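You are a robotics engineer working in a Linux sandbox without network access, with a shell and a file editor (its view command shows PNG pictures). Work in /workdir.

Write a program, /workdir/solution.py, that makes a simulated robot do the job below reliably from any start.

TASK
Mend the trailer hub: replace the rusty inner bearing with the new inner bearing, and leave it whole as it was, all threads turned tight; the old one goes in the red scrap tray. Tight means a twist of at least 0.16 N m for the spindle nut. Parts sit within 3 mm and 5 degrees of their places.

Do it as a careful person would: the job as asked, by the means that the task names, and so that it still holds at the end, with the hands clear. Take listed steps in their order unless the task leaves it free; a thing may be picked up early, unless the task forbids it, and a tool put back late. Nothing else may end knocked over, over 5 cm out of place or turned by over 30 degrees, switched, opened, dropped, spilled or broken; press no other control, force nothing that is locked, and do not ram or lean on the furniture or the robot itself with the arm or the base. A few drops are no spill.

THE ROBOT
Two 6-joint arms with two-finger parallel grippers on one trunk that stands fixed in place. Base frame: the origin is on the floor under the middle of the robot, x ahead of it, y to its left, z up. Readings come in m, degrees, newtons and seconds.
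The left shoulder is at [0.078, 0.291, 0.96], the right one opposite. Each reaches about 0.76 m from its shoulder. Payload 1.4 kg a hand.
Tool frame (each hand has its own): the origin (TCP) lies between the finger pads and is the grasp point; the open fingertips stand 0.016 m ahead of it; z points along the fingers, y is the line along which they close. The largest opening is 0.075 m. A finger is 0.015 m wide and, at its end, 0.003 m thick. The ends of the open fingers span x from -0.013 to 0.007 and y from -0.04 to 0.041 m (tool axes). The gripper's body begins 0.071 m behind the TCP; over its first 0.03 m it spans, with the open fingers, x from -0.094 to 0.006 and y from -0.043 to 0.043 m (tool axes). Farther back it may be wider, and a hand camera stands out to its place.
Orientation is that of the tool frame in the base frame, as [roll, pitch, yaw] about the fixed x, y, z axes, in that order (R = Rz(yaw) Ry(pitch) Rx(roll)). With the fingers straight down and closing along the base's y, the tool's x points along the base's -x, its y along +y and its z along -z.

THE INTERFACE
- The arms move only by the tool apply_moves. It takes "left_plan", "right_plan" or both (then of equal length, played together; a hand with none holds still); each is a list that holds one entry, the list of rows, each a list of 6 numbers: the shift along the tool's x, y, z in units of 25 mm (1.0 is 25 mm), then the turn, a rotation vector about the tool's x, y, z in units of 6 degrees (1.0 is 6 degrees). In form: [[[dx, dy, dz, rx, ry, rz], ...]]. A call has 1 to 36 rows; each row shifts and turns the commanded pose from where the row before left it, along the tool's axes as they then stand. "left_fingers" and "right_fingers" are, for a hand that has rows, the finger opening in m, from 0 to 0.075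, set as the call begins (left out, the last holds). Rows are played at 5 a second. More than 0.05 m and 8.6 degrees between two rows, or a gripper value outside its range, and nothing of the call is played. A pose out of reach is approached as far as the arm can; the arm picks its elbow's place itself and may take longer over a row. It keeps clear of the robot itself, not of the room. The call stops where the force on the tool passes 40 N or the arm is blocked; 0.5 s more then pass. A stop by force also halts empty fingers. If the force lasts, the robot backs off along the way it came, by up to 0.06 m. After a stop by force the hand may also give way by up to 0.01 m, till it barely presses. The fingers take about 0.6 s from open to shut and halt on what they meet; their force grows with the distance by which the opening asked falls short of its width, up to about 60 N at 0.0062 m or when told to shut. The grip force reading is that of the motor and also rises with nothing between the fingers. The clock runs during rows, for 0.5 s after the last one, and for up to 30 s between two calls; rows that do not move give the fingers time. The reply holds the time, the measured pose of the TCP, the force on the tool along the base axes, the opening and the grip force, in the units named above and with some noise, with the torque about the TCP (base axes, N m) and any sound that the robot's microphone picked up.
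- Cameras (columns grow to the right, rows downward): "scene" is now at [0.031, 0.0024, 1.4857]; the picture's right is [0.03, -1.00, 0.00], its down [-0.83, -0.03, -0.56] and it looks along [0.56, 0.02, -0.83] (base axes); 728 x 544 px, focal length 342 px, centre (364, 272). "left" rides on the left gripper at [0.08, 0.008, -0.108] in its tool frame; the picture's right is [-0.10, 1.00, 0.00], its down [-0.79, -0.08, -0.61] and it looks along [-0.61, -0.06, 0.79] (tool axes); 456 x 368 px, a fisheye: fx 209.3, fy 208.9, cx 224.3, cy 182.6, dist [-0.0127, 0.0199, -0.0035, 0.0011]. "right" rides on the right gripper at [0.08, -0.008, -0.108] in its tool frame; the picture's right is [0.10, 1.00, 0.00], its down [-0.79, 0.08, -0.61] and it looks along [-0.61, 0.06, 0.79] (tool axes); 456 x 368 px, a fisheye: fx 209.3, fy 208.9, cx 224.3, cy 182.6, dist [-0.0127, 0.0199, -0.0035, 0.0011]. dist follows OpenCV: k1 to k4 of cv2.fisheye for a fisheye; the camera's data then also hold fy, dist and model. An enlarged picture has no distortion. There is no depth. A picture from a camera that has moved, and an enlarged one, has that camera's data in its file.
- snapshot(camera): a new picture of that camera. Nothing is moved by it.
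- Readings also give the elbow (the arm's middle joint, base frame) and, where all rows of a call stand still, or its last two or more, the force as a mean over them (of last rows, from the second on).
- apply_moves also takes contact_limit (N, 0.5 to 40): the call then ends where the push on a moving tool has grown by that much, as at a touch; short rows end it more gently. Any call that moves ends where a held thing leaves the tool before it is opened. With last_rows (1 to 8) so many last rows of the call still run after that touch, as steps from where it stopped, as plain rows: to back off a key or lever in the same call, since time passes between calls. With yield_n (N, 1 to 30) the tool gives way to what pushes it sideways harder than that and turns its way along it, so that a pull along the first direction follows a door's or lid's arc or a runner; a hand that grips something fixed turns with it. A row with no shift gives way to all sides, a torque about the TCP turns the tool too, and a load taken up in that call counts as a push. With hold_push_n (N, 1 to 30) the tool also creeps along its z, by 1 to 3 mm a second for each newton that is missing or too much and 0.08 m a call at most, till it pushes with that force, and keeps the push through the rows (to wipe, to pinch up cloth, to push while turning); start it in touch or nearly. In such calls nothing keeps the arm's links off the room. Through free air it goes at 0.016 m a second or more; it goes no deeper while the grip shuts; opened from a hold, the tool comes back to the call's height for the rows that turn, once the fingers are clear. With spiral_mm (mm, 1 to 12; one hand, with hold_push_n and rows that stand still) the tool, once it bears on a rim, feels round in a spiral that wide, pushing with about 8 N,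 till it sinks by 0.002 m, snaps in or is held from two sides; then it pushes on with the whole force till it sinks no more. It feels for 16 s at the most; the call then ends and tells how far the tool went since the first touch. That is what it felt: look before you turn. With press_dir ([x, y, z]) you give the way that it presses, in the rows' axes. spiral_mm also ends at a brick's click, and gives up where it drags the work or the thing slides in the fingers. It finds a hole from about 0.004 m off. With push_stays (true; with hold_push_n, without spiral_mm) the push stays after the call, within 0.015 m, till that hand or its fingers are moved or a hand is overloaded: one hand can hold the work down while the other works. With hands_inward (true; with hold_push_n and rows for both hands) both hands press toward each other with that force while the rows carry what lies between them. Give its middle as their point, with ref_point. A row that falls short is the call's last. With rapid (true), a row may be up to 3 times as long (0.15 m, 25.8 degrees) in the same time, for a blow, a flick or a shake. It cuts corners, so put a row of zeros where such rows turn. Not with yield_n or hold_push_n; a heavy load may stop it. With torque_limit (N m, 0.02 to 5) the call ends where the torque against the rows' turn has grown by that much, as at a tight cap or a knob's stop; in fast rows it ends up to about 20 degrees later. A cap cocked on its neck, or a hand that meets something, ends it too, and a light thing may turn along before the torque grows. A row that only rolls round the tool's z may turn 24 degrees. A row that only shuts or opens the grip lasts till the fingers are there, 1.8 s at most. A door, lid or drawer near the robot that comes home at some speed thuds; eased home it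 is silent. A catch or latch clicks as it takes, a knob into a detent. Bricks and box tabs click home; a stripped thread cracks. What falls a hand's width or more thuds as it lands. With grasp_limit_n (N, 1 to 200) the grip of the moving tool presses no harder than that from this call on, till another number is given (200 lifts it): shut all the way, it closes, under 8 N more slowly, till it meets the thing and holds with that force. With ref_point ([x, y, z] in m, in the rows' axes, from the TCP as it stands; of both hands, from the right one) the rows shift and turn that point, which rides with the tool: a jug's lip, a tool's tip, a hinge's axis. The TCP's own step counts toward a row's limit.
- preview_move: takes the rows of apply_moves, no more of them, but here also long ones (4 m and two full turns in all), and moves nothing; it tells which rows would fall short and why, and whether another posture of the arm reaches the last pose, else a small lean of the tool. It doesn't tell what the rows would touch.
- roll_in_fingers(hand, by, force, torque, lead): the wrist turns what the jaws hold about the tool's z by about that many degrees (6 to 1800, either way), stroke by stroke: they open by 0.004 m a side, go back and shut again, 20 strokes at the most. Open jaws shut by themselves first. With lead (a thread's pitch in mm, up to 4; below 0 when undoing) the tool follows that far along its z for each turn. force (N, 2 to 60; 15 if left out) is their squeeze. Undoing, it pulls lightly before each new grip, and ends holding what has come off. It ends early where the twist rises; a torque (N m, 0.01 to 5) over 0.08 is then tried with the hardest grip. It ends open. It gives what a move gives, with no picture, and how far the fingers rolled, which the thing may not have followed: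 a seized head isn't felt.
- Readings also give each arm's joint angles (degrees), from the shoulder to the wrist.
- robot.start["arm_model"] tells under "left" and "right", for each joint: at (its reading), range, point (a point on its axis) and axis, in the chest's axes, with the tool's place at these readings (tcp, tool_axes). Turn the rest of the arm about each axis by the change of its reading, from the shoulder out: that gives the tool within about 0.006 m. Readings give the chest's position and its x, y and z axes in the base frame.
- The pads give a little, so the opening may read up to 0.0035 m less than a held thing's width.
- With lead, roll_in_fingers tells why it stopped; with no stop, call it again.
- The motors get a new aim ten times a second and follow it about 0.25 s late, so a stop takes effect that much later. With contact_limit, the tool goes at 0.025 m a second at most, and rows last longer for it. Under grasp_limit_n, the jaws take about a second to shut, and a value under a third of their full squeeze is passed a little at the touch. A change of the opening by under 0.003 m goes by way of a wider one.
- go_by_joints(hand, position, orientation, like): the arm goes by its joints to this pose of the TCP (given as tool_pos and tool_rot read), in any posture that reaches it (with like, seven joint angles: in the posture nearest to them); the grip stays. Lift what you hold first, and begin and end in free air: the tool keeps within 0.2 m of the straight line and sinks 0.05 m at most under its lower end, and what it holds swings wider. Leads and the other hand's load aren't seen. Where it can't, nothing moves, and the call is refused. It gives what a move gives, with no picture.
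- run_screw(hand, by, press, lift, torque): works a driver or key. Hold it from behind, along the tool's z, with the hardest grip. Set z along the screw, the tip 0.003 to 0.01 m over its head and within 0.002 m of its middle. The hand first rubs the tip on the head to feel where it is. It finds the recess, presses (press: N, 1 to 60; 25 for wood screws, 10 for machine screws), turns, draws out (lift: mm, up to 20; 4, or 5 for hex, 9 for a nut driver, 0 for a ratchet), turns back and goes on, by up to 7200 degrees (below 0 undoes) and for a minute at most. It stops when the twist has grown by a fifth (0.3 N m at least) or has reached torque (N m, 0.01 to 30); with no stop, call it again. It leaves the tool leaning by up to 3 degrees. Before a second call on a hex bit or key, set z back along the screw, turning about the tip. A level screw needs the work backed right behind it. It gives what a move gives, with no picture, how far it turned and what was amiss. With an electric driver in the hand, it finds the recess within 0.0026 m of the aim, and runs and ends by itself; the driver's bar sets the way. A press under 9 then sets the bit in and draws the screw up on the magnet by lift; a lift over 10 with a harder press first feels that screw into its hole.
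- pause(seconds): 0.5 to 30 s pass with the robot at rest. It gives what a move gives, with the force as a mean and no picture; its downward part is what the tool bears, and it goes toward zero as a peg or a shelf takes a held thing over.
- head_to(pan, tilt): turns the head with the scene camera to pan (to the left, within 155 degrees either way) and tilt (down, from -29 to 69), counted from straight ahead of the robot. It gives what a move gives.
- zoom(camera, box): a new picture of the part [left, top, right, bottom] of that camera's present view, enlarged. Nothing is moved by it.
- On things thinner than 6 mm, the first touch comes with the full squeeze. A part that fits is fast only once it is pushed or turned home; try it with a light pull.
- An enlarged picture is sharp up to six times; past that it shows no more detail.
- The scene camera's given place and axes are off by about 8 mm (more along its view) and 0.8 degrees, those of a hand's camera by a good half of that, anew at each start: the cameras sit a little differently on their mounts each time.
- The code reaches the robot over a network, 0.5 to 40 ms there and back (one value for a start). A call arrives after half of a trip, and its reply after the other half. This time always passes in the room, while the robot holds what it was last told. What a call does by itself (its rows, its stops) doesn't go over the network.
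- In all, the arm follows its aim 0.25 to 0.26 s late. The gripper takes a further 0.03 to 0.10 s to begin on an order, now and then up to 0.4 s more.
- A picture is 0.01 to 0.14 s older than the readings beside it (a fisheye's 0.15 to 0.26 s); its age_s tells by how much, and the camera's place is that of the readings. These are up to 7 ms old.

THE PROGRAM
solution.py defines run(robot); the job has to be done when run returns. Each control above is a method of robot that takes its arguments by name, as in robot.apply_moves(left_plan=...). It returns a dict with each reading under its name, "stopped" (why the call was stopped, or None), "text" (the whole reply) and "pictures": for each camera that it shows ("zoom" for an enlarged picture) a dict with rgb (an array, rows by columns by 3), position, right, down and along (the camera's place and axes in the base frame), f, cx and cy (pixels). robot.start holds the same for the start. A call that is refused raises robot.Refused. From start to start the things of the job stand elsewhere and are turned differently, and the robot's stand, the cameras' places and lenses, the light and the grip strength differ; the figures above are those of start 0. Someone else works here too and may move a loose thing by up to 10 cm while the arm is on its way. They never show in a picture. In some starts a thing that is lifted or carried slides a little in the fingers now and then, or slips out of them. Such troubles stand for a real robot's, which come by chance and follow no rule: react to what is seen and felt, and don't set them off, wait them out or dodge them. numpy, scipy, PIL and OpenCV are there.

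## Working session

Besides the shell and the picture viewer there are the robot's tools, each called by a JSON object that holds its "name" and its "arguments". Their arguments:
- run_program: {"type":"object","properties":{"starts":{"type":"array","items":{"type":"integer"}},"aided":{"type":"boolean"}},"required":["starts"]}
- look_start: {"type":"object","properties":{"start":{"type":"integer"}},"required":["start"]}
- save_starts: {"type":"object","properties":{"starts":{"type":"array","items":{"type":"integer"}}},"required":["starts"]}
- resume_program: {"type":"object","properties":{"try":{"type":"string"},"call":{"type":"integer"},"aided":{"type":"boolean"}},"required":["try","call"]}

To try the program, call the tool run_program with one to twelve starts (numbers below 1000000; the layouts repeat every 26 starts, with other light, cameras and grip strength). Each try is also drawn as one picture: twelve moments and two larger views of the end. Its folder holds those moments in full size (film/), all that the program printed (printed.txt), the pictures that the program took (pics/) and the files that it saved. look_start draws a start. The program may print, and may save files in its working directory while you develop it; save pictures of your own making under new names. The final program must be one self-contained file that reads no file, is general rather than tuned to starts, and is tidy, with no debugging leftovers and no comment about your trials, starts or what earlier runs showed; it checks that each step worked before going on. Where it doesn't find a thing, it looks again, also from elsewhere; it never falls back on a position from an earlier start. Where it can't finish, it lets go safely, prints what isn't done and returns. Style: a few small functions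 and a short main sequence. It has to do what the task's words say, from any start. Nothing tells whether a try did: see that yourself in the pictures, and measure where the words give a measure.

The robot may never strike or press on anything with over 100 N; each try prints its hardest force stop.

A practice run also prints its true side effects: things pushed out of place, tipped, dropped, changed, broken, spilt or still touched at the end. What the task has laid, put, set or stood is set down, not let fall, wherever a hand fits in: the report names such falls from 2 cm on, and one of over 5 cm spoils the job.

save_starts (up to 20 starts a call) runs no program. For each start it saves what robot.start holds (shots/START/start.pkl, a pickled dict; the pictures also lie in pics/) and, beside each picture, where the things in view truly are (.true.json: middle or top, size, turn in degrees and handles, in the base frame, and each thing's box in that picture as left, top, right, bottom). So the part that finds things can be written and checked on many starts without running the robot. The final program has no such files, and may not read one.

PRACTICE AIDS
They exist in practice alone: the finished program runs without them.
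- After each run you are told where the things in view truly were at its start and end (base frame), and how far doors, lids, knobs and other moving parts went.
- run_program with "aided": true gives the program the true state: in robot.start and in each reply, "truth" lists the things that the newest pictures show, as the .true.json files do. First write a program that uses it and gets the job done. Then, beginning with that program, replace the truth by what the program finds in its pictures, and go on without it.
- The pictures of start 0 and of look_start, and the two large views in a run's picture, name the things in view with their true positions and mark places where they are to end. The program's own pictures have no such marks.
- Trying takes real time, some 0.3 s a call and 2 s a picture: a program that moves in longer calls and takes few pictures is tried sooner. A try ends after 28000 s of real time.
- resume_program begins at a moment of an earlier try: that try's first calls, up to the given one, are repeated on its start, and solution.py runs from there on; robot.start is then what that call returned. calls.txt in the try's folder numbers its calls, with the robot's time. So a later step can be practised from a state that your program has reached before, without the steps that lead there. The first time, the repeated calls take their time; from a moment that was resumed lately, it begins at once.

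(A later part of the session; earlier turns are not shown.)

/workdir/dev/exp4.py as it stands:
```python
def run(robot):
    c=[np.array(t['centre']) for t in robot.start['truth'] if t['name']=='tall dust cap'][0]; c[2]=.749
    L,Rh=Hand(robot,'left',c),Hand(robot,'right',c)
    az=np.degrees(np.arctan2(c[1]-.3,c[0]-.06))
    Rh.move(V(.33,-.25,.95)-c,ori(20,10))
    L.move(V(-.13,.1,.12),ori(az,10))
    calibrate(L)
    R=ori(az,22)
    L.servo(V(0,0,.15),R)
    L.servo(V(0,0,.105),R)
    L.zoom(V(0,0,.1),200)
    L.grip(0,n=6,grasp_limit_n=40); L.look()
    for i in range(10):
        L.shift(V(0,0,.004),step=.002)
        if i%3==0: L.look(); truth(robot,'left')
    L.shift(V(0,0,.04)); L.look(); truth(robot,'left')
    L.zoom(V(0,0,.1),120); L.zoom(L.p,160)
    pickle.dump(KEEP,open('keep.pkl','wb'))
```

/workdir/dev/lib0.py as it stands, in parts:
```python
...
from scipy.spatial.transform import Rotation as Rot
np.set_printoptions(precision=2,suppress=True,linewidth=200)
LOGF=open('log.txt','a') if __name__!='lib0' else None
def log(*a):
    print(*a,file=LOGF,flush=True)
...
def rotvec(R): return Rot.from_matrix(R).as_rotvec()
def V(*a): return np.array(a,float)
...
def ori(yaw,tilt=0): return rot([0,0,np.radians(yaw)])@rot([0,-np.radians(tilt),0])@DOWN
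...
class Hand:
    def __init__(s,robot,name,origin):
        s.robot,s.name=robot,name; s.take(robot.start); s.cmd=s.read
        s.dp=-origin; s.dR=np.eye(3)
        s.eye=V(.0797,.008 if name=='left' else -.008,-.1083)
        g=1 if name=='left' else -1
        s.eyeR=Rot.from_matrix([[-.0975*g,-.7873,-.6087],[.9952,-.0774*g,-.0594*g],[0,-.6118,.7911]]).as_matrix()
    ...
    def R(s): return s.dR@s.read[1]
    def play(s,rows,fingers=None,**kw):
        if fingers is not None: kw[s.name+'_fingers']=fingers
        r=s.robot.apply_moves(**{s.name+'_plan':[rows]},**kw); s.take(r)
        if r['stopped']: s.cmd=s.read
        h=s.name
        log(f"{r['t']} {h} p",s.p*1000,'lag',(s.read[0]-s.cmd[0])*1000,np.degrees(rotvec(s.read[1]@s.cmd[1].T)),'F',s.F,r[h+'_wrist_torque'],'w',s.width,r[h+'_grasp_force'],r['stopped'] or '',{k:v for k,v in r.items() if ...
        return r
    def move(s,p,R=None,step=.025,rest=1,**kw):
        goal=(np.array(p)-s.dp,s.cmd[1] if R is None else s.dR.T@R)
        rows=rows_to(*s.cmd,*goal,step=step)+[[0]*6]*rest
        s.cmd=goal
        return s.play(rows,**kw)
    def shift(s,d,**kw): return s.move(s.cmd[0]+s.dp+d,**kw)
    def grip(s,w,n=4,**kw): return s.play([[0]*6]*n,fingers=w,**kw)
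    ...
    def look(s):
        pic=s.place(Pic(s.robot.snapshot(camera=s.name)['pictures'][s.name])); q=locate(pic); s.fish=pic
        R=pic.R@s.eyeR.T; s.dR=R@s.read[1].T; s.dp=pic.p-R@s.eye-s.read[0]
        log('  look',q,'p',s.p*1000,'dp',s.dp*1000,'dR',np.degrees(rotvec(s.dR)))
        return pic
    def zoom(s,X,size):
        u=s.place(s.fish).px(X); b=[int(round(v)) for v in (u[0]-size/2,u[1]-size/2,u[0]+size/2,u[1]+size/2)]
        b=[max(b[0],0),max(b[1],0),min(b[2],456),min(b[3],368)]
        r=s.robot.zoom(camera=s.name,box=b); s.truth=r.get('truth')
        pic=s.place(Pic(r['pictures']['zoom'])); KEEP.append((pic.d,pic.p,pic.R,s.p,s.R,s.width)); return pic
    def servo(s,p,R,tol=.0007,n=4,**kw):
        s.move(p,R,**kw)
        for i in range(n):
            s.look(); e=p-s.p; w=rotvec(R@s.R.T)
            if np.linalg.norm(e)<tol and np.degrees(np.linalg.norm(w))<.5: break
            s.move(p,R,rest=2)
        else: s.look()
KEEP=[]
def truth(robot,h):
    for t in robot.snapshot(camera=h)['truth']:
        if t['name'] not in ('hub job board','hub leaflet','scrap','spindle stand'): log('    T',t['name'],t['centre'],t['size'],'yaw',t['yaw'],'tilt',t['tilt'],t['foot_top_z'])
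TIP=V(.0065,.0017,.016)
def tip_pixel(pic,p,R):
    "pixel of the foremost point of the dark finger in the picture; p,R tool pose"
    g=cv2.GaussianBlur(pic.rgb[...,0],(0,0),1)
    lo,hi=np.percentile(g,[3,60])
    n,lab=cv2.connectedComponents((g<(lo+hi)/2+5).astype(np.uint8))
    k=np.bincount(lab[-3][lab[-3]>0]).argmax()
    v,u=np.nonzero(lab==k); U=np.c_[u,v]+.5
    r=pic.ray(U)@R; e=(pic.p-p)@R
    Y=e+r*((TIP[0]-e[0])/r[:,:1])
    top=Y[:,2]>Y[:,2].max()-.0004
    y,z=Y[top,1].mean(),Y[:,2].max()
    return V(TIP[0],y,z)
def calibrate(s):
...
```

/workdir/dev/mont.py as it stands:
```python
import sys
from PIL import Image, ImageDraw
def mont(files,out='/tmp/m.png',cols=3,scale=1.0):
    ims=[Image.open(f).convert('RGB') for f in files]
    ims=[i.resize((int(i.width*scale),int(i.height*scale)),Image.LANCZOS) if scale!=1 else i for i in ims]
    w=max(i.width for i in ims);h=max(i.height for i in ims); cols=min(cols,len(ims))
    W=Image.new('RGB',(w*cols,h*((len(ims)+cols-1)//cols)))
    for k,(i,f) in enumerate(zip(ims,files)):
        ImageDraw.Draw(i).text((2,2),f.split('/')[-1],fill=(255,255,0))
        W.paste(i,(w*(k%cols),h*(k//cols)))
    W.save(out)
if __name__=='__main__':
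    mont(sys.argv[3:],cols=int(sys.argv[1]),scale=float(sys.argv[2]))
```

```bash
cd /workdir; R=$(ls -d runs/* | tail -1); grep -v "new inner\|scrap tray" $R/log.txt; python3 dev/mont.py 3 1 $(ls $R/pics/*zoom.png | tail -3)
```

```text
2.4 right p [-160.  -364.5  201.9] lag [0.  0.5 0.9] [-0.28 -0.1   0.05] F [ 0.3 -1.   0.6] [-0.01, -0.01, -0.01] w 0.075 0.0  
4.7 left p [-130.3  101.5  119.2] lag [-0.3  1.5 -0.8] [-0.05  0.13  0.06] F [-0.4  0.1  0.1] [0.0, -0.03, -0.02] w 0.075 0.0  
6.0 left p [-130.3  101.5  119.1] lag [-0.3  1.5 -0.9] [-0.05  0.13  0.06] F [ 0.  -0.5  0.4] [0.05, 0.0, 0.01] w 0.075 0.0  
  look ([68, 156], np.float64(0.22)) p [-128.87   96.81  110.16] dp [-488.57 -119.69 -757.94] dR [-0.49 -0.58 -3.48]
calib left [ 18.4  -15.58 -27.96] [ 0.98  0.02 -1.24]
  look ([65, 155], np.float64(0.21)) p [-100.87  100.3    86.25] dp [-460.57 -116.2  -781.85] dR [ 0.58 -1.08 -4.51]
8.4 left p [  2.03  -0.3  151.05] lag [ 2.03 -0.3   1.05] [-0.1   0.03 -0.13] F [-1.9  0.7 -0.1] [-0.04, 0.03, 0.05] w 0.075 0.0  
  look ([66, 149], np.float64(0.15)) p [  5.13   0.31 158.57] dp [-457.47 -115.59 -774.33] dR [ 1.65 -1.03 -4.26]
9.6 left p [  0.53   0.51 149.57] lag [ 0.53  0.51 -0.43] [0.2  0.16 0.01] F [ 2.3 -1.8  0.2] [0.05, 0.03, 0.01] w 0.075 0.1  
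  look ([71, 149], np.float64(0.16)) p [ -0.17  -0.15 149.18] dp [-458.17 -116.25 -774.72] dR [ 1.76 -1.12 -4.26]
10.8 left p [  0.23   0.75 149.28] lag [ 0.23  0.75 -0.72] [0.32 0.08 0.11] F [-0.5 -0.6  0.1] [0.01, 0.07, 0.0] w 0.075 0.0  
  look ([69, 148], np.float64(0.17)) p [  0.06  -0.34 149.54] dp [-458.34 -117.34 -774.46] dR [ 1.83 -1.02 -4.31]
11.9 left p [  0.06   1.36 107.64] lag [0.06 1.36 2.64] [ 0.29 -0.1   0.16] F [-0.2 -1.   0.2] [-0.01, -0.04, 0.01] w 0.075 0.1  
  look ([75, 103], np.float64(0.21)) p [  0.47   1.63 107.33] dp [-457.93 -117.07 -774.77] dR [ 1.67 -1.36 -4.4 ]
13.1 left p [  0.57   1.13 106.53] lag [0.57 1.13 1.53] [ 0.27 -0.07  0.07] F [-0.2 -0.8  0.6] [0.03, -0.04, -0.02] w 0.075 0.0  
  look ([76, 100], np.float64(0.21)) p [  0.73   1.37 106.05] dp [-457.77 -116.83 -775.25] dR [ 1.64 -1.29 -4.41]
14.3 left p [  0.43   0.67 106.05] lag [0.43 0.67 1.05] [0.24 0.   0.07] F [-0.1 -0.6  0.3] [0.03, -0.02, -0.03] w 0.075 0.1  
  look ([73, 104], np.float64(0.2)) p [  0.47   1.33 106.17] dp [-457.73 -116.17 -775.13] dR [ 1.67 -1.29 -4.3 ]
15.5 left p [  0.27   1.03 105.37] lag [0.27 1.03 0.37] [0.3  0.1  0.07] F [-0.6  0.8  0.4] [0.03, 0.01, -0.02] w 0.075 0.1  
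  look ([70, 102], np.float64(0.26)) p [  0.24   1.28 105.31] dp [-457.76 -115.92 -775.19] dR [ 1.64 -1.37 -4.21]
16.6 left p [  0.84   0.38 105.81] lag [0.84 0.38 0.81] [ 0.15 -0.05  0.13] F [-1.7 -0.1 -0.6] [0.03, 0.0, -0.03] w 0.075 0.1  
  look ([67, 99], np.float64(0.2)) p [  1.07   0.93 105.93] dp [-457.53 -115.37 -775.07] dR [ 1.7  -1.34 -4.13]
20.5 left p [ -5.33   6.03 103.93] lag [-5.56  5.48 -1.19] [1.37 1.23 0.31] F [-0.7  0.4  1.8] [0.06, 0.03, 0.02] w 0.0 0.2  
  look ([75, 136], np.float64(0.19)) p [ -5.9    7.17 102.95] dp [-458.1  -114.23 -776.05] dR [ 1.76 -1.1  -4.13]
21.8 left p [ -6.4    4.77 105.15] lag [-6.06  3.08 -2.99] [0.8  1.31 0.1 ] F [-1.7  0.6 -2.4] [0.05, 0.02, 0.02] w 0.0 0.0  
  look ([74, 142], np.float64(0.19)) p [ -6.93   4.11 104.44] dp [-458.63 -114.89 -776.76] dR [ 1.66 -1.17 -4.16]
    T four stud aluminum hub [0.49, 0.114, 0.805] [0.132, 0.132, 0.066] yaw -88.0 tilt 0 [0.772, 0.838]
    T tall dust cap [0.49, 0.114, 0.843] [0.055, 0.055, 0.054] yaw -88.0 tilt 0 [0.816, 0.87]
23.2 left p [ -1.33   1.91 110.44] lag [-0.46  0.88 -0.99] [0.25 0.23 0.13] F [-1.2  1.4  0.7] [0.04, 0.01, -0.03] w 0.0 0.0  
24.6 left p [ -0.13   1.71 113.44] lag [ 0.74  0.68 -1.99] [ 0.12 -0.15  0.23] F [ 0.1 -0.2 -0.3] [0.0, -0.03, 0.03] w 0.0 0.2  
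25.9 left p [  0.07   2.51 117.44] lag [ 0.94  1.48 -1.99] [ 0.15 -0.05  0.33] F [ 0.3  0.1 -0.8] [-0.01, -0.01, 0.01] w 0.0 0.0  
  look ([73, 134], np.float64(0.2)) p [  0.57   0.63 118.85] dp [-458.13 -116.77 -775.35] dR [ 1.68 -1.25 -4.39]
    T four stud aluminum hub [0.49, 0.114, 0.805] [0.132, 0.132, 0.066] yaw -88.0 tilt 0 [0.772, 0.838]
    T tall dust cap [0.49, 0.114, 0.843] [0.055, 0.055, 0.054] yaw -88.0 tilt 0 [0.816, 0.87]
27.3 left p [  1.07   0.23 122.95] lag [ 1.44  1.08 -1.89] [ 0.09 -0.24  0.23] F [-0.9 -0.4 -0.3] [0.0, -0.02, 0.01] w 0.0 0.0  
28.6 left p [  0.67  -0.07 126.65] lag [ 1.04  0.78 -2.19] [ 0.12 -0.15  0.23] F [ 0.6 -0.3 -0.2] [0.04, -0.01, 0.01] w 0.0 0.1  
29.9 left p [  1.87  -0.27 131.65] lag [ 2.24  0.58 -1.19] [ 0.09 -0.24  0.23] F [ 0.7 -0.1 -0.6] [0.0, -0.02, 0.02] w 0.0 0.1  
  look ([74, 143], np.float64(0.19)) p [  2.09   0.07 131.99] dp [-457.91 -116.43 -775.01] dR [ 1.72 -1.08 -4.29]
    T four stud aluminum hub [0.49, 0.114, 0.805] [0.132, 0.132, 0.066] yaw -88.0 tilt 0 [0.772, 0.838]
    T tall dust cap [0.49, 0.114, 0.843] [0.055, 0.055, 0.054] yaw -88.0 tilt 0 [0.816, 0.87]
31.3 left p [  1.59  -0.33 135.19] lag [ 1.74  0.18 -1.99] [ 0.12 -0.15  0.13] F [ 0.2  0.  -0.1] [-0.01, 0.0, -0.01] w 0.0 0.1  
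32.6 left p [  1.09   0.57 138.39] lag [ 1.24  1.08 -2.79] [ 0.15 -0.05  0.23] F [ 0.3 -1.3 -1.9] [-0.02, -0.02, -0.02] w 0.0 0.1  
33.9 left p [  1.39   0.27 142.49] lag [ 1.54  0.78 -2.69] [ 0.12 -0.15  0.23] F [ 0.  -0.5 -1. ] [0.02, -0.01, 0.0] w 0.0 0.2  
  look ([75, 150], np.float64(0.2)) p [  1.57   0.27 142.59] dp [-457.73 -116.43 -774.91] dR [ 1.75 -0.98 -4.31]
    T four stud aluminum hub [0.49, 0.114, 0.805] [0.132, 0.132, 0.066] yaw -88.0 tilt 0 [0.772, 0.838]
    T tall dust cap [0.49, 0.114, 0.843] [0.055, 0.055, 0.054] yaw -88.0 tilt 0 [0.816, 0.87]
35.1 left p [  1.27   1.27 183.29] lag [ 1.24  1.78 -1.99] [ 0.15 -0.05  0.23] F [-2.   1.1 -1.8] [0.01, 0.01, -0.01] w 0.0 0.0  
  look ([69, 162], np.float64(0.18)) p [  0.4    0.5  183.82] dp [-458.6  -117.2  -774.38] dR [ 1.81 -0.97 -4.22]
    T four stud aluminum hub [0.49, 0.114, 0.805] [0.132, 0.132, 0.066] yaw -88.0 tilt 0 [0.772, 0.838]
    T tall dust cap [0.49, 0.114, 0.843] [0.055, 0.055, 0.054] yaw -88.0 tilt 0 [0.816, 0.87]
```

View /tmp/m.png

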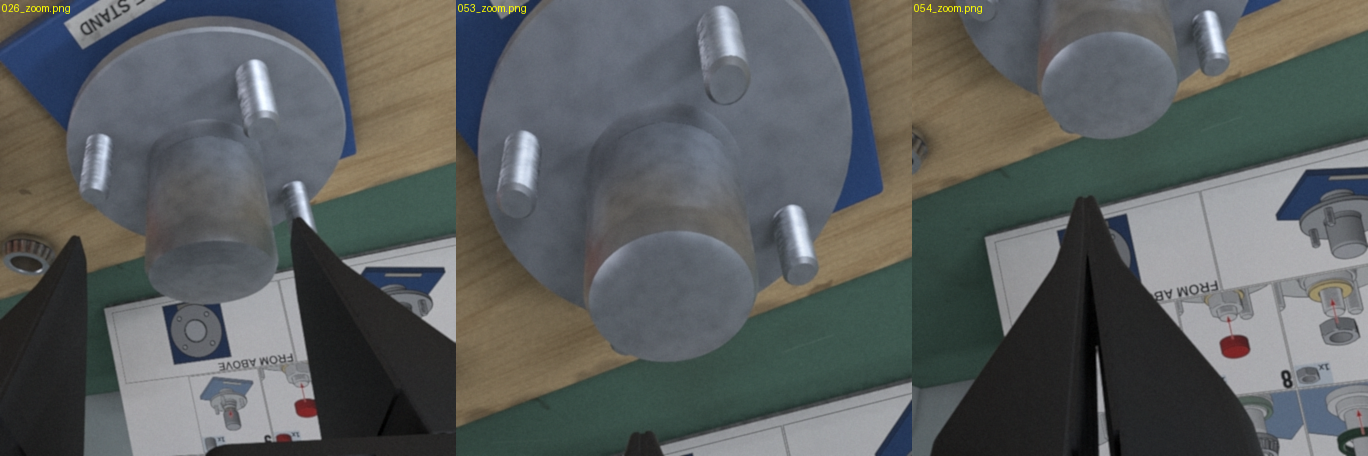

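```bash
cd /workdir; R=$(ls -d runs/* | tail -1); python3 dev/mont.py 3 .5 $(ls $R/pics/*zoom.png | head -2)
```

```text
(no output)
```

View /tmp/m.png

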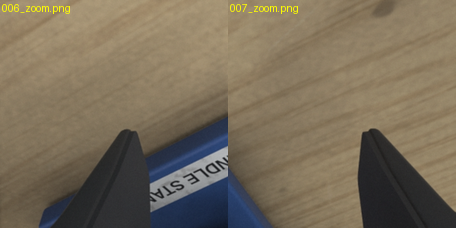

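```bash
cd /workdir; python3 - <<'EOF'
s=open('dev/lib0.py').read()
s=s.replace("cv2.GaussianBlur(pic.rgb[...,0],(0,0),1)","cv2.GaussianBlur(pic.rgb.max(2),(0,0),1)").replace("TIP=V(.0065,.0017,.016)","TIP=V(.0065,.0019,.016)")
s=s.replace("np.set_printoptions(precision=2,","np.set_printoptions(precision=1,")
s=s.replace("""        log(f"{r['t']} {h} p",""","""        if not s.quiet: log(f"{r['t']} {h[0]} p",""").replace("'lag',(s.read[0]-s.cmd[0])*1000,np.degrees(rotvec(s.read[1]@s.cmd[1].T)),","'lag',(s.read[0]-s.cmd[0])*1000,")
s=s.replace("        log('  look',q,'p',s.p*1000,'dp',s.dp*1000,'dR',np.degrees(rotvec(s.dR)))","        if not s.quiet: log('  look',q[0],'p',s.p*1000,'rot',np.degrees(rotvec(s.R@s.aim.T)))")
s=s.replace("s.dp=-origin;","s.quiet=False; s.aim=np.eye(3); s.dp=-origin;")
s=s.replace("        s.cmd=goal\n","        s.cmd=goal\n        if R is not None: s.aim=R\n")
s=s.replace("""        s.move(p,R,**kw)
        for i in range(n):""","""        s.quiet=True; s.move(p,R,**kw)
        for i in range(n):""").replace("        else: s.look()\n","        else: s.look()\n        s.quiet=False; log(s.r['t'],'servo',i,'p',s.p*1000,'err',(s.p-p)*1000,np.degrees(rotvec(s.R@R.T)))\n")
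s=s.replace("""def truth(robot,h):
    for t in robot.snapshot(camera=h)['truth']:
        if t['name'] not in ('hub job board','hub leaflet','scrap','spindle stand'): log(""","""SEEN={}
def truth(robot,h):
    for t in robot.snapshot(camera=h)['truth']:
        if SEEN.get(t['name'])!=t and t['name'] not in ('hub job board','hub leaflet','scrap','spindle stand','red scrap tray'): SEEN[t['name']]=t; log(""")
open('dev/lib0.py','w').write(s)
s=open('dev/exp4.py').read().replace("V(-.13,.1,.12)","V(-.06,.22,.10)")
open('dev/exp4.py','w').write(s)
EOF
cat dev/lib0.py dev/exp4.py > solution.py
```

```text
(no output)
```

{"name": "run_program", "arguments": {"starts": [1], "aided": true}}

```text
start 1: the program ran to its end; ended at 33 s after 45 calls; force stops 0; side effects: hb cap is still touched; picture: runs/008_start1/film.png
truly, at the start (base frame, m): new inner bearing middle [0.558, -0.084, 0.758], turned 45.0 degrees; four stud aluminum hub middle [0.49, 0.115, 0.805], turned -90.0 degrees; tall dust cap middle [0.49, 0.115, 0.843], turned -90.0 degrees; scrap top [0.407, -0.088, 0.753], turned 77.0 degrees; red scrap tray middle [0.407, -0.088, 0.761], turned 77.0 degrees; hub job board middle [0.455, 0.115, 0.748], turned -90.0 degrees; spindle stand middle [0.49, 0.115, 0.805], turned -90.0 degrees
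truly, at the end (base frame, m): new inner bearing middle [0.558, -0.084, 0.758], turned 45.0 degrees; four stud aluminum hub middle [0.489, 0.115, 0.805], turned -90.0 degrees; small outer bearing middle [0.489, 0.115, 0.825], turned -89.0 degrees; gold thrust washer middle [0.489, 0.115, 0.837], turned -89.0 degrees; spindle nut middle [0.49, 0.115, 0.846], turned -90.0 degrees; red nut lock middle [0.49, 0.115, 0.859], turned -90.0 degrees; tall dust cap middle [0.491, 0.116, 0.92], turned -90.0 degrees; scrap top [0.407, -0.088, 0.753], turned 77.0 degrees; spindle stand middle [0.49, 0.115, 0.805], turned -90.0 degrees; hub job board middle [0.455, 0.115, 0.748], turned -90.0 degrees; red scrap tray middle [0.407, -0.088, 0.761], turned 77.0 degrees; hub leaflet middle [0.815, 0.094, 0.873], turned -95.0 degrees
```

```bash
cd /workdir; R=$(ls -d runs/* | tail -1); cat $R/log.txt; python3 dev/mont.py 3 1 $(ls $R/pics/*zoom.png | tail -3)
```

```text
2.4 r p [-160.1 -364.8  201.8] lag [-0.1  0.2  0.8] F [-0.1 -0.9 -0.4] [0.0, -0.02, -0.01] w 0.075 0.0  
5.5 l p [-60.  220.8 100.3] lag [0.  0.8 0.3] F [-2.8  0.1 -0.7] [-0.01, -0.05, -0.01] w 0.075 0.0  
6.8 l p [-59.9 220.7 100.3] lag [0.1 0.7 0.3] F [-1.5 -0.4 -0.2] [0.04, 0.0, 0.01] w 0.075 0.0  
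  look [3, 176] p [-57.1 214.9  93.9] rot [-0.2 -0.6 -3.3]
calib left [-3.1 -4.4  9.6] [ 0.1  0.  -0.1]
  look [22, 177] p [-62.9 223.7  99.8] rot [-0.2 -1.8 -3.4]
14.5 servo 3 p [ -0.2  -0.3 150.5] err [-0.2 -0.3  0.5] [ 0.3  0.2 -0.2]
15.7 servo 0 p [  0.1   0.3 104.7] err [ 0.1  0.3 -0.3] [ 0.2 -0.  -0.1]
18.1 l p [ -0.3   0.1 103.7] lag [-1.1 -0.3 -1.2] F [0.4 0.1 0.4] [0.09, 0.12, 0.0] w 0.054 36.7  
  look [48, 88] p [ -0.5  -0.3 103.6] rot [-0.1 -0.  -0.3]
19.5 l p [ -1.   -0.7 104.6] lag [-1.6 -0.7 -4.2] F [ 0.6  0.  -6.7] [-0.06, -0.07, 0.0] w 0.054 36.5  
  look [45, 89] p [ -1.2   0.  103.7] rot [-0.1  0.1 -0.3]
    T new inner bearing [0.558, -0.084, 0.758] [0.045, 0.045, 0.018] yaw 45.0 tilt 0 [0.749, 0.767]
    T four stud aluminum hub [0.489, 0.115, 0.805] [0.132, 0.132, 0.066] yaw -90.0 tilt 0 [0.772, 0.838]
    T tall dust cap [0.489, 0.115, 0.843] [0.055, 0.055, 0.054] yaw -90.0 tilt 0 [0.816, 0.87]
20.9 l p [ -0.7   0.5 109.3] lag [-1.1 -0.2 -2.6] F [-1.1  0.9 -2.8] [-0.06, -0.03, 0.04] w 0.054 36.3  {'heard': 'pop'}
22.2 l p [  0.1  -0.1 114.3] lag [-0.3 -0.8 -1.6] F [-0.3 -1.1 -1.4] [-0.01, 0.0, 0.01] w 0.054 36.2  
23.5 l p [  0.2   0.7 116.8] lag [-0.2 -0.  -3.1] F [ 0.5 -0.5 -2.3] [0.0, -0.04, 0.0] w 0.054 36.5  
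  look [42, 91] p [  0.    0.1 117.4] rot [-0.   0.2 -0.2]
    T tall dust cap [0.49, 0.116, 0.857] [0.055, 0.055, 0.054] yaw -90.0 tilt 0 [0.83, 0.884]
24.9 l p [ -0.2  -0.  121.7] lag [-0.4 -0.1 -2.8] F [-0.5 -1.1 -1.9] [-0.02, -0.02, -0.01] w 0.054 36.2  
26.2 l p [ -0.4   0.1 125.5] lag [-0.6 -0.  -3. ] F [ 0.2 -0.1 -1.9] [0.02, 0.01, 0.01] w 0.054 36.4  
27.6 l p [  0.1   1.1 129.1] lag [-0.1  1.  -3.4] F [-1.4  0.4 -1.2] [-0.03, 0.0, 0.0] w 0.054 36.4  
  look [44, 94] p [ -0.1   0.8 129.1] rot [-0.   0.  -0.2]
    T small outer bearing [0.489, 0.115, 0.825] [0.041, 0.041, 0.019] yaw -89.0 tilt 0 [0.816, 0.835]
    T tall dust cap [0.49, 0.116, 0.868] [0.055, 0.055, 0.054] yaw -90.0 tilt 0 [0.841, 0.895]
28.9 l p [ -0.4   0.5 132.8] lag [-0.4  0.7 -3.7] F [-0.1 -0.3 -2.4] [0.0, 0.01, -0.02] w 0.054 36.6  
30.2 l p [  0.2  -0.1 137.2] lag [ 0.2  0.1 -3.3] F [ 0.7 -0.8 -1.8] [-0.06, -0.02, -0.02] w 0.054 37.1  
31.6 l p [  0.3  -0.6 141.4] lag [ 0.3 -0.4 -3.1] F [-0.1  0.4 -2.4] [-0.03, -0.02, -0.02] w 0.054 36.5  
  look [46, 100] p [  0.5   0.8 141.2] rot [-0.1  0.  -0.2]
    T gold thrust washer [0.489, 0.115, 0.837] [0.038, 0.038, 0.004] yaw -89.0 tilt 0 [0.835, 0.839]
    T tall dust cap [0.491, 0.116, 0.881] [0.055, 0.055, 0.054] yaw -90.0 tilt 0 [0.853, 0.908]
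32.8 l p [ -0.    0.8 180.7] lag [-0.2 -0.4 -3.6] F [-0.4 -0.4 -1.5] [-0.04, -0.02, 0.01] w 0.054 36.8  
  look [48, 109] p [  0.2   1.1 181.5] rot [-0.   0.3 -0.2]
    T spindle nut [0.49, 0.115, 0.846] [0.035, 0.03, 0.013] yaw -90.0 tilt 0 [0.84, 0.853]
    T red nut lock [0.49, 0.115, 0.859] [0.027, 0.027, 0.012] yaw -90.0 tilt 0 [0.853, 0.865]
    T tall dust cap [0.491, 0.116, 0.92] [0.055, 0.055, 0.054] yaw -90.0 tilt 0 [0.893, 0.947]
```

View /tmp/m.png

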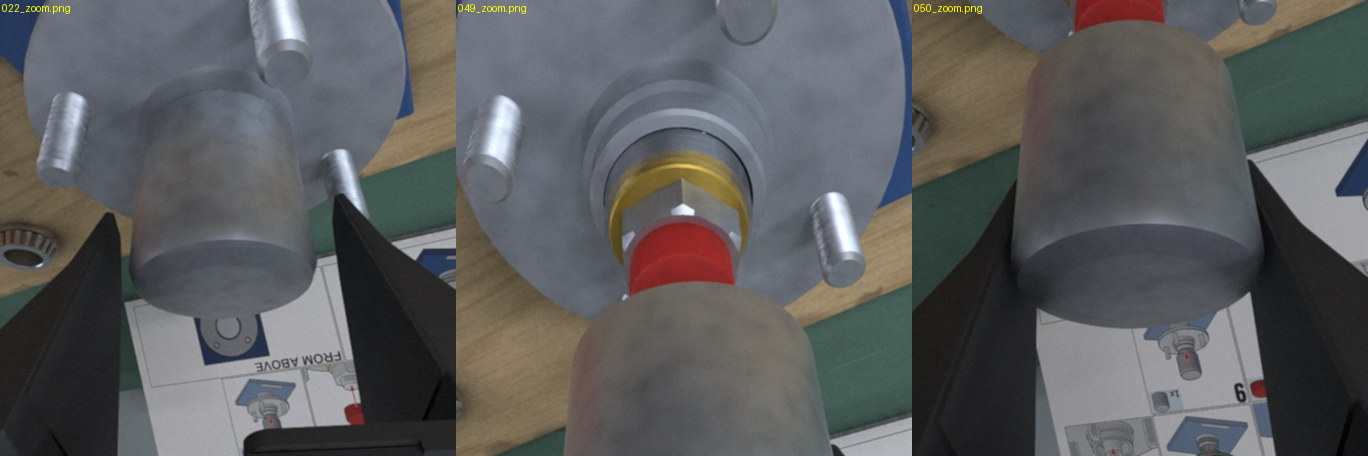

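```bash
cd /workdir
cat >> dev/lib0.py <<'EOF'
def tcp_for(xy,ztip,R,ahead=.003):
    f=-R[:,0].copy(); f[2]=0; f/=np.linalg.norm(f)
    return V(xy[0],xy[1],ztip)-ahead*f-R@V(.0065,0,.016)
def seat(L,depth,lim=4,step=.002):
    r=L.shift(V(0,0,-depth),step=step,contact_limit=lim,rest=0); return r
def take(L,xy,ztip,R,w,over,force=30):
    L.quiet=True; L.move(tcp_for(xy,ztip+over,R),R,fingers=w)
    L.servo(tcp_for(xy,ztip+over,R),R,n=2); L.servo(tcp_for(xy,ztip,R),R,n=3)
    L.grip(0,n=6,grasp_limit_n=force)
def park(L,xy,ztip,R,w,high):
    L.quiet=True; p=L.p.copy(); L.move(V(p[0],p[1],high),step=.01)
    p=tcp_for(xy,ztip+.008,R); L.move(V(p[0],p[1],high),R); L.servo(p,R,n=1)
    seat(L,.016); L.look(); L.grip(w); truth(L.robot,L.name); L.quiet=True; L.shift(V(0,0,.05)); L.move(V(p[0],p[1],.15)); L.quiet=False
EOF
cat > dev/exp5.py <<'EOF'
def run(robot):
    c=[np.array(t['centre']) for t in robot.start['truth'] if t['name']=='tall dust cap'][0]; c[2]=.749
    L,Rh=Hand(robot,'left',c),Hand(robot,'right',c)
    L.quiet=Rh.quiet=True
    Rh.move(V(.33,-.25,.95)-c,ori(20,10))
    L.move(V(-.06,.22,.10),ori(0,10))
    calibrate(L)
    R=ori(0,22); O=V(0,0)
    L.move(V(-.06,.2,.17),R)
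    take(L,O,.098,R,.075,.04)
    park(L,V(.03,.29),.031,R,.075,.18)
    L.servo(tcp_for(O,.135,R),R,n=1); L.zoom(V(0,0,.09),100)
    take(L,O,.106,R,.045,.02)
    for i in range(6): L.shift(V(0,0,.004),step=.002)
    truth(robot,'left')
    park(L,V(-.14,.27),.002,R,.045,.15)
    L.servo(tcp_for(O,.135,R),R,n=1); L.zoom(V(0,0,.09),100)
    take(L,O,.093,R,.045,.03,force=20)
    L.zoom(V(0,0,.1),100)
    for k in range(3):
        R0=ori(0,22)
        for a in (20,40,60):
            L.move(tcp_for(O,.093+(k*60+a)/360*.002,ori(a,22)),ori(a,22)); 
        L.look(); truth(robot,'left')
        L.quiet=True; L.grip(.045); L.servo(tcp_for(O,.093,R),R,n=1); L.grip(0,n=6)
    pickle.dump(KEEP,open('keep.pkl','wb'))
EOF
cat dev/lib0.py dev/exp5.py > solution.py
```

```text
(no output)
```

{"name": "run_program", "arguments": {"starts": [1], "aided": true}}

```text
start 1: the program ran to its end; ended at 131 s after 131 calls; force stops 0; side effects: hb nut is still touched; picture: runs/009_start1/film.png
truly, at the start (base frame, m): new inner bearing middle [0.558, -0.084, 0.758], turned 45.0 degrees; four stud aluminum hub middle [0.49, 0.115, 0.805], turned -90.0 degrees; tall dust cap middle [0.49, 0.115, 0.843], turned -90.0 degrees; scrap top [0.407, -0.088, 0.753], turned 77.0 degrees; red scrap tray middle [0.407, -0.088, 0.761], turned 77.0 degrees; hub job board middle [0.455, 0.115, 0.748], turned -90.0 degrees; spindle stand middle [0.49, 0.115, 0.805], turned -90.0 degrees
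truly, at the end (base frame, m): new inner bearing middle [0.558, -0.084, 0.758], turned 45.0 degrees; four stud aluminum hub middle [0.489, 0.115, 0.805], turned -90.0 degrees; small outer bearing middle [0.49, 0.115, 0.825], turned -90.0 degrees; gold thrust washer middle [0.49, 0.115, 0.837], turned -90.0 degrees; spindle nut middle [0.49, 0.115, 0.847], turned 60.0 degrees; red nut lock middle [0.348, 0.382, 0.755], turned -90.0 degrees; tall dust cap middle [0.515, 0.401, 0.776], turned -89.0 degrees; scrap top [0.407, -0.088, 0.753], turned 77.0 degrees; spindle stand middle [0.49, 0.115, 0.805], turned -90.0 degrees; hub job board middle [0.455, 0.115, 0.748], turned -90.0 degrees; red scrap tray middle [0.407, -0.088, 0.761], turned 77.0 degrees; hub leaflet middle [0.815, 0.094, 0.873], turned -95.0 degrees
```

```bash
cd /workdir; R=$(ls -d runs/* | tail -1); cat $R/log.txt; python3 dev/mont.py 3 1 $(ls $R/pics/*zoom.png | tail -3)
```

```text
calib left [-3.  -4.4  9.6] [ 0.1  0.  -0. ]
14.3 servo 1 p [ -3.5   1.  154.5] err [-0.5  1.  -0.8] [0.2 0.  0.1]
19.1 servo 2 p [ -2.6   1.  114.7] err [ 0.4  1.  -0.6] [ 0.1 -0.2  0.1]
21.9 l p [ -2.1   0.5 114.4] lag [ 0.4 -0.  -0.7] F [ 0.8 -0.6  0.5] [0.09, 0.04, 0.02] w 0.0544 26.0  
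30.0 servo 0 p [ 24.7 292.   56.7] err [-2.4  2.   0.4] [-0.4  0.3 -0.1]
31.9 l p [ 24.6 289.9  46.7] lag [0. 0. 0.] F [ 1.2  1.1 -0.7] [-0.01, -0.02, -0.03] w 0.0544 25.7 stopped in row 7 (left hand): the force on the tool changed by as much as was asked; the commanded pose now lies on the row's line, as far along as the tool got {'stopped in row 7 (left hand)': "the force on the tool changed by as much as was asked; the commanded pose now lies on the row's line, as far along as the tool got"}
  look [0, 66] p [ 24.2 289.2  46.8] rot [-0.5  0.7 -0.2]
33.5 l p [ 24.9 288.9  47.3] lag [ 0.7 -0.3  0.5] F [ 1.3  0.3 -0.9] [-0.01, 0.01, -0.02] w 0.075 0.0  
    T new inner bearing [0.558, -0.084, 0.758] [0.045, 0.045, 0.018] yaw 45.0 tilt 0 [0.749, 0.767]
    T four stud aluminum hub [0.489, 0.115, 0.805] [0.132, 0.132, 0.066] yaw -90.0 tilt 0 [0.772, 0.838]
    T tall dust cap [0.515, 0.401, 0.776] [0.055, 0.055, 0.054] yaw -89.0 tilt 0 [0.749, 0.803]
40.5 servo 0 p [ -2.3  -1.3 151. ] err [ 0.7 -1.3 -1.2] [0.8 0.  0.3]
44.8 servo 1 p [ -1.3   0.4 143.5] err [1.7 0.4 0.2] [ 0.5 -0.5  0.2]
49.3 servo 2 p [ -1.7   0.2 122.7] err [ 1.2  0.2 -0.6] [ 0.5 -0.3  0.3]
51.9 l p [ -1.7   0.3 122.4] lag [ 1.1  0.2 -0.8] F [-1.   0.4 -0.1] [-0.03, 0.06, 0.01] w 0.0258 31.5  
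53.2 l p [ -1.4   0.5 123.2] lag [ 1.4  0.4 -4. ] F [-1.6  1.1 -5.3] [-0.12, -0.03, -0.05] w 0.0258 31.7  
54.5 l p [ -0.8  -0.  129. ] lag [ 2.  -0.1 -2.2] F [-0.4  1.2 -0.9] [0.0, 0.0, -0.01] w 0.0258 32.0  {'heard': 'pop'}
55.9 l p [ -0.8   0.3 132.4] lag [ 2.   0.2 -2.8] F [ 0.6 -0.2 -1.1] [0.02, -0.06, 0.02] w 0.0258 31.2  
57.2 l p [ -1.3  -0.5 137.4] lag [ 1.5 -0.6 -1.8] F [-0.5  0.3  0.4] [0.02, 0.01, 0.01] w 0.0258 31.3  
58.5 l p [ -0.5   0.1 140.8] lag [ 2.3 -0.  -2.4] F [ 0.1  0.2 -1.2] [-0.01, -0.02, -0.02] w 0.0258 30.9  
59.8 l p [ -0.9   0.1 145.1] lag [ 1.9 -0.  -2.1] F [-0.5  0.1 -1.4] [-0.02, -0.01, 0.03] w 0.0258 32.0  
    T small outer bearing [0.49, 0.115, 0.825] [0.041, 0.041, 0.019] yaw -90.0 tilt 0 [0.816, 0.835]
    T gold thrust washer [0.49, 0.115, 0.837] [0.038, 0.038, 0.004] yaw -90.0 tilt 0 [0.835, 0.839]
    T spindle nut [0.49, 0.115, 0.846] [0.035, 0.03, 0.013] yaw -90.0 tilt 0 [0.84, 0.853]
    T red nut lock [0.491, 0.115, 0.881] [0.027, 0.027, 0.012] yaw -90.0 tilt 0 [0.875, 0.887]
67.0 servo 0 p [-141.8  268.8   26.3] err [ 1.2 -1.2 -0.9] [ 0.2 -0.2 -0. ]
69.0 l p [-141.4  268.    18.2] lag [0. 0. 0.] F [0.7 1.3 1.8] [-0.02, 0.1, -0.05] w 0.0258 31.7 stopped in row 7 (left hand): the force on the tool changed by as much as was asked; the commanded pose now lies on the row's line, as far along as the tool got {'stopped in row 7 (left hand)': "the force on the tool changed by as much as was asked; the commanded pose now lies on the row's line, as far along as the tool got"}
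  look [3, 96] p [-140.8  270.8   16.9] rot [ 0.1 -0.2 -0.2]
70.6 l p [-140.8  270.9   17. ] lag [0.  0.1 0.1] F [ 0.1  0.6 -0.2] [0.01, 0.0, -0.02] w 0.0448 0.0  
    T red nut lock [0.348, 0.382, 0.755] [0.027, 0.027, 0.012] yaw -90.0 tilt 0 [0.749, 0.761]
78.0 servo 0 p [ -2.1  -1.9 151. ] err [ 0.9 -1.9 -1.2] [-0.1 -0.  -0.1]
82.2 servo 1 p [ -2.7  -0.9 139.7] err [ 0.3 -0.9 -0.6] [-0.1  0.1  0.3]
87.0 servo 2 p [ -2.3   0.6 107.8] err [ 0.7  0.6 -2.5] [ 0.  -0.1  0.2]
90.0 l p [ -1.3   0.3 109.2] lag [ 1.2 -0.6 -1. ] F [ 4.2 -1.4  2.2] [0.0, 0.05, 0.0] w 0.0338 15.7  
91.8 l p [  2.4   0.7 109.6] lag [ 5.2  1.7 -0.8] F [ 4.9 -0.2 -0.2] [0.02, 0.05, -0.05] w 0.0304 16.1  
93.3 l p [  2.2   1.3 109. ] lag [ 4.5  3.2 -1.5] F [-3.7  5.3 -0.6] [-0.3, -0.26, -0.34] w 0.0296 16.8  
94.8 l p [  1.    3.4 109.4] lag [ 2.5  6.  -1.2] F [-1.3  4.8  0.3] [-0.03, 0.09, -0.08] w 0.0296 16.4  
  look [33, 119] p [ -0.4   3.2 110.1] rot [0.5 0.1 0.3]
    T spindle nut [0.49, 0.115, 0.846] [0.035, 0.03, 0.013] yaw -63.0 tilt 0 [0.84, 0.853]
100.5 servo 0 p [ -2.4   0.3 106.3] err [ 0.6  0.3 -4. ] [ 0.6 -0.2  0.2]
103.5 l p [ -1.6  -0.8 108.8] lag [ 1.6 -0.7 -1.3] F [ 2.5 -0.8  1.4] [-0.07, 0.08, -0.04] w 0.0298 16.0  
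105.8 l p [ -0.9  -0.6 109.5] lag [ 1.9  0.5 -1.2] F [ 5.2 -4.   0.3] [0.13, 0.16, 0.02] w 0.0296 15.6  
107.3 l p [ -0.8  -0.7 109.2] lag [ 1.5  1.2 -1.6] F [-2.5  2.9 -0.3] [-0.16, -0.17, -0.04] w 0.0296 16.3  
108.9 l p [ -0.5   0.8 109.2] lag [ 1.   3.4 -1.7] F [-3.3  2.9  0. ] [0.0, -0.14, -0.04] w 0.0296 15.7  
  look [38, 122] p [ -2.1   0.3 110.2] rot [-0.4  0.9  0.7]
    T gold thrust washer [0.489, 0.115, 0.837] [0.038, 0.038, 0.004] yaw -90.0 tilt 0 [0.835, 0.839]
    T spindle nut [0.49, 0.115, 0.847] [0.035, 0.03, 0.013] yaw -1.0 tilt 0 [0.84, 0.853]
114.5 servo 0 p [ -1.9  -0.5 106.7] err [ 1.1 -0.5 -3.6] [0.2 0.  0.1]
117.5 l p [ -1.1  -1.4 108. ] lag [ 1.7 -1.1 -2.1] F [ 3.9 -1.7  1.2] [-0.03, 0.07, -0.04] w 0.0296 16.5  
119.8 l p [ -0.6  -0.9 108.4] lag [ 2.2  0.1 -2.7] F [-3.3  3.3  0.4] [-0.13, -0.11, 0.0] w 0.0296 16.2  
121.3 l p [ -0.2  -0.5 108.6] lag [ 2.1  1.4 -2.6] F [-0.8  1.2 -0.6] [-0.02, 0.01, -0.06] w 0.0296 15.8  
122.8 l p [  0.    0.4 109.2] lag [ 1.5  3.  -2.1] F [1.6 1.4 0.7] [-0.09, -0.15, -0.02] w 0.0296 16.0  
  look [40, 123] p [ -2.    0.3 109.8] rot [-0.4  0.8  0.9]
    T gold thrust washer [0.49, 0.116, 0.837] [0.038, 0.038, 0.004] yaw -90.0 tilt 0 [0.835, 0.839]
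    T spindle nut [0.49, 0.115, 0.847] [0.035, 0.03, 0.013] yaw 60.0 tilt 0 [0.84, 0.853]
128.5 servo 0 p [ -1.2  -0.2 106.7] err [ 1.8 -0.2 -3.6] [ 0.5 -0.3 -0. ]
131.2 l p [ -1.4  -1.2 108.1] lag [ 1.3 -1.  -2. ] F [-1.1  0.4  0.5] [-0.01, -0.02, -0.05] w 0.0296 16.0  
```

View /tmp/m.png

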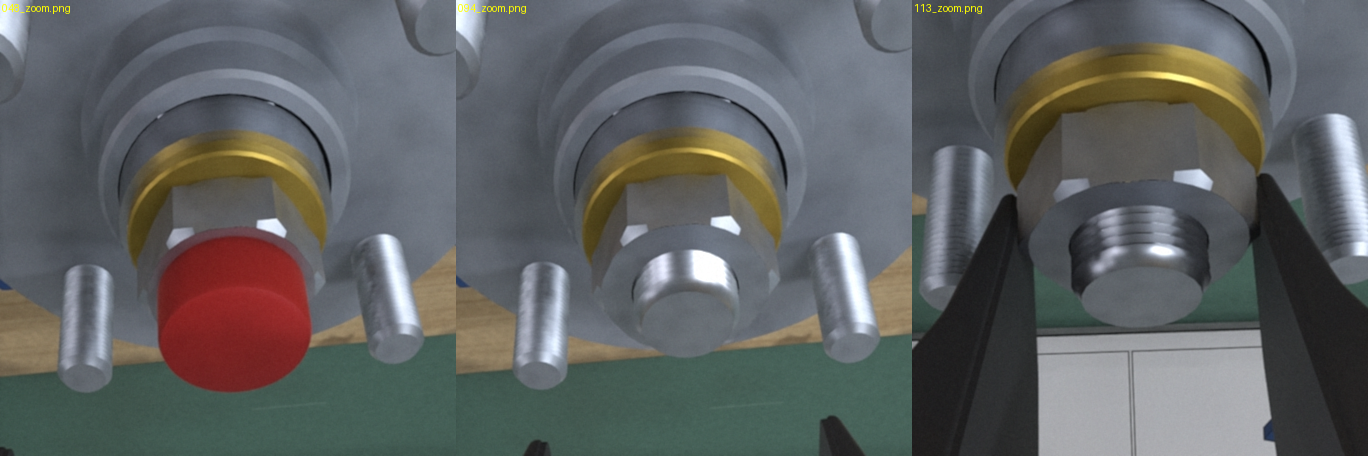

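```bash
cd /workdir; python3 - <<'EOF'
s=open('dev/lib0.py').read()
s=s.replace("r['stopped'] or '',{k:v for k,v in r.items() if not k.startswith(('left','right','chest','head'))","(r['stopped'] or '')[:20],{k:v for k,v in r.items() if not k.startswith(('left','right','chest','head','stopped'))")
open('dev/lib0.py','w').write(s)
EOF
cat > dev/exp6.py <<'EOF'
def run(robot):
    c=[np.array(t['centre']) for t in robot.start['truth'] if t['name']=='tall dust cap'][0]; c[2]=.749
    L=Hand(robot,'left',c); L.quiet=True
    R=ori(0,22); P=V(0,0,.16)
    L.move(P,R)
    rng=np.random.default_rng(0)
    for mode in ['plain','gain1','gain.5','rest8']:
      for k in range(5):
        d=rng.normal(size=3)*.015; d[2]=abs(d[2])
        L.move(P+d,ori(rng.normal()*15,22)); L.move(P,R)
        out=[((L.p-P)*1000).round(1)]; off=np.zeros(3)
        for i in range(4):
            if mode.startswith('gain'): off+=(P-L.p)*float(mode[4:])
            L.move(P+off,R,rest=8 if mode=='rest8' else 1); out.append(((L.p-P)*1000).round(1))
        log(mode,*out,np.degrees(rotvec(L.R@R.T)))
    for step in [.01,.002,.0005]:
        L.move(P,R); out=[]
        for i in range(4):
            L.shift(V(0,0,-.005),step=step,rest=0); out.append((L.read[0]-L.cmd[0])*1000)
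        log('down',step,*out)
    L.move(P,R); L.move(V(-.1,.2,.16),R); L.grip(0.02); L.move(V(-.1,.2,.04),R); L.look(); L.quiet=False
    seat(L,.04,lim=2); L.look()
    for i in range(7): L.shift(V(0,0,-.002),rest=3); 
    L.look()
    r=robot.pause(seconds=3); log(r['left_tool_pos'],r['left_mean force'])
    for i in range(5): L.shift(V(0,0,.004),rest=3); 
EOF
cat dev/lib0.py dev/exp6.py > solution.py
```

```text
(no output)
```

{"name": "run_program", "arguments": {"starts": [0], "aided": true}}

```text
start 0: the program ran to its end; ended at 206 s after 157 calls; force stops 0; side effects: none; picture: runs/010_start0/film.png
truly, at the start (base frame, m): new inner bearing middle [0.492, -0.052, 0.758], turned 95.0 degrees; four stud aluminum hub middle [0.54, 0.115, 0.805], turned -90.0 degrees; tall dust cap middle [0.54, 0.115, 0.843], turned -90.0 degrees; scrap top [0.435, -0.175, 0.753], turned -90.0 degrees; red scrap tray middle [0.435, -0.175, 0.761], turned -90.0 degrees; hub job board middle [0.505, 0.115, 0.748], turned -90.0 degrees; spindle stand middle [0.54, 0.115, 0.805], turned -90.0 degrees
truly, at the end (base frame, m): new inner bearing middle [0.492, -0.052, 0.758], turned 95.0 degrees; four stud aluminum hub middle [0.54, 0.115, 0.805], turned -90.0 degrees; tall dust cap middle [0.54, 0.115, 0.843], turned -90.0 degrees; scrap top [0.435, -0.175, 0.753], turned -90.0 degrees; hub job board middle [0.505, 0.115, 0.748], turned -90.0 degrees; spindle stand middle [0.54, 0.115, 0.805], turned -90.0 degrees; red scrap tray middle [0.435, -0.175, 0.761], turned -90.0 degrees
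```

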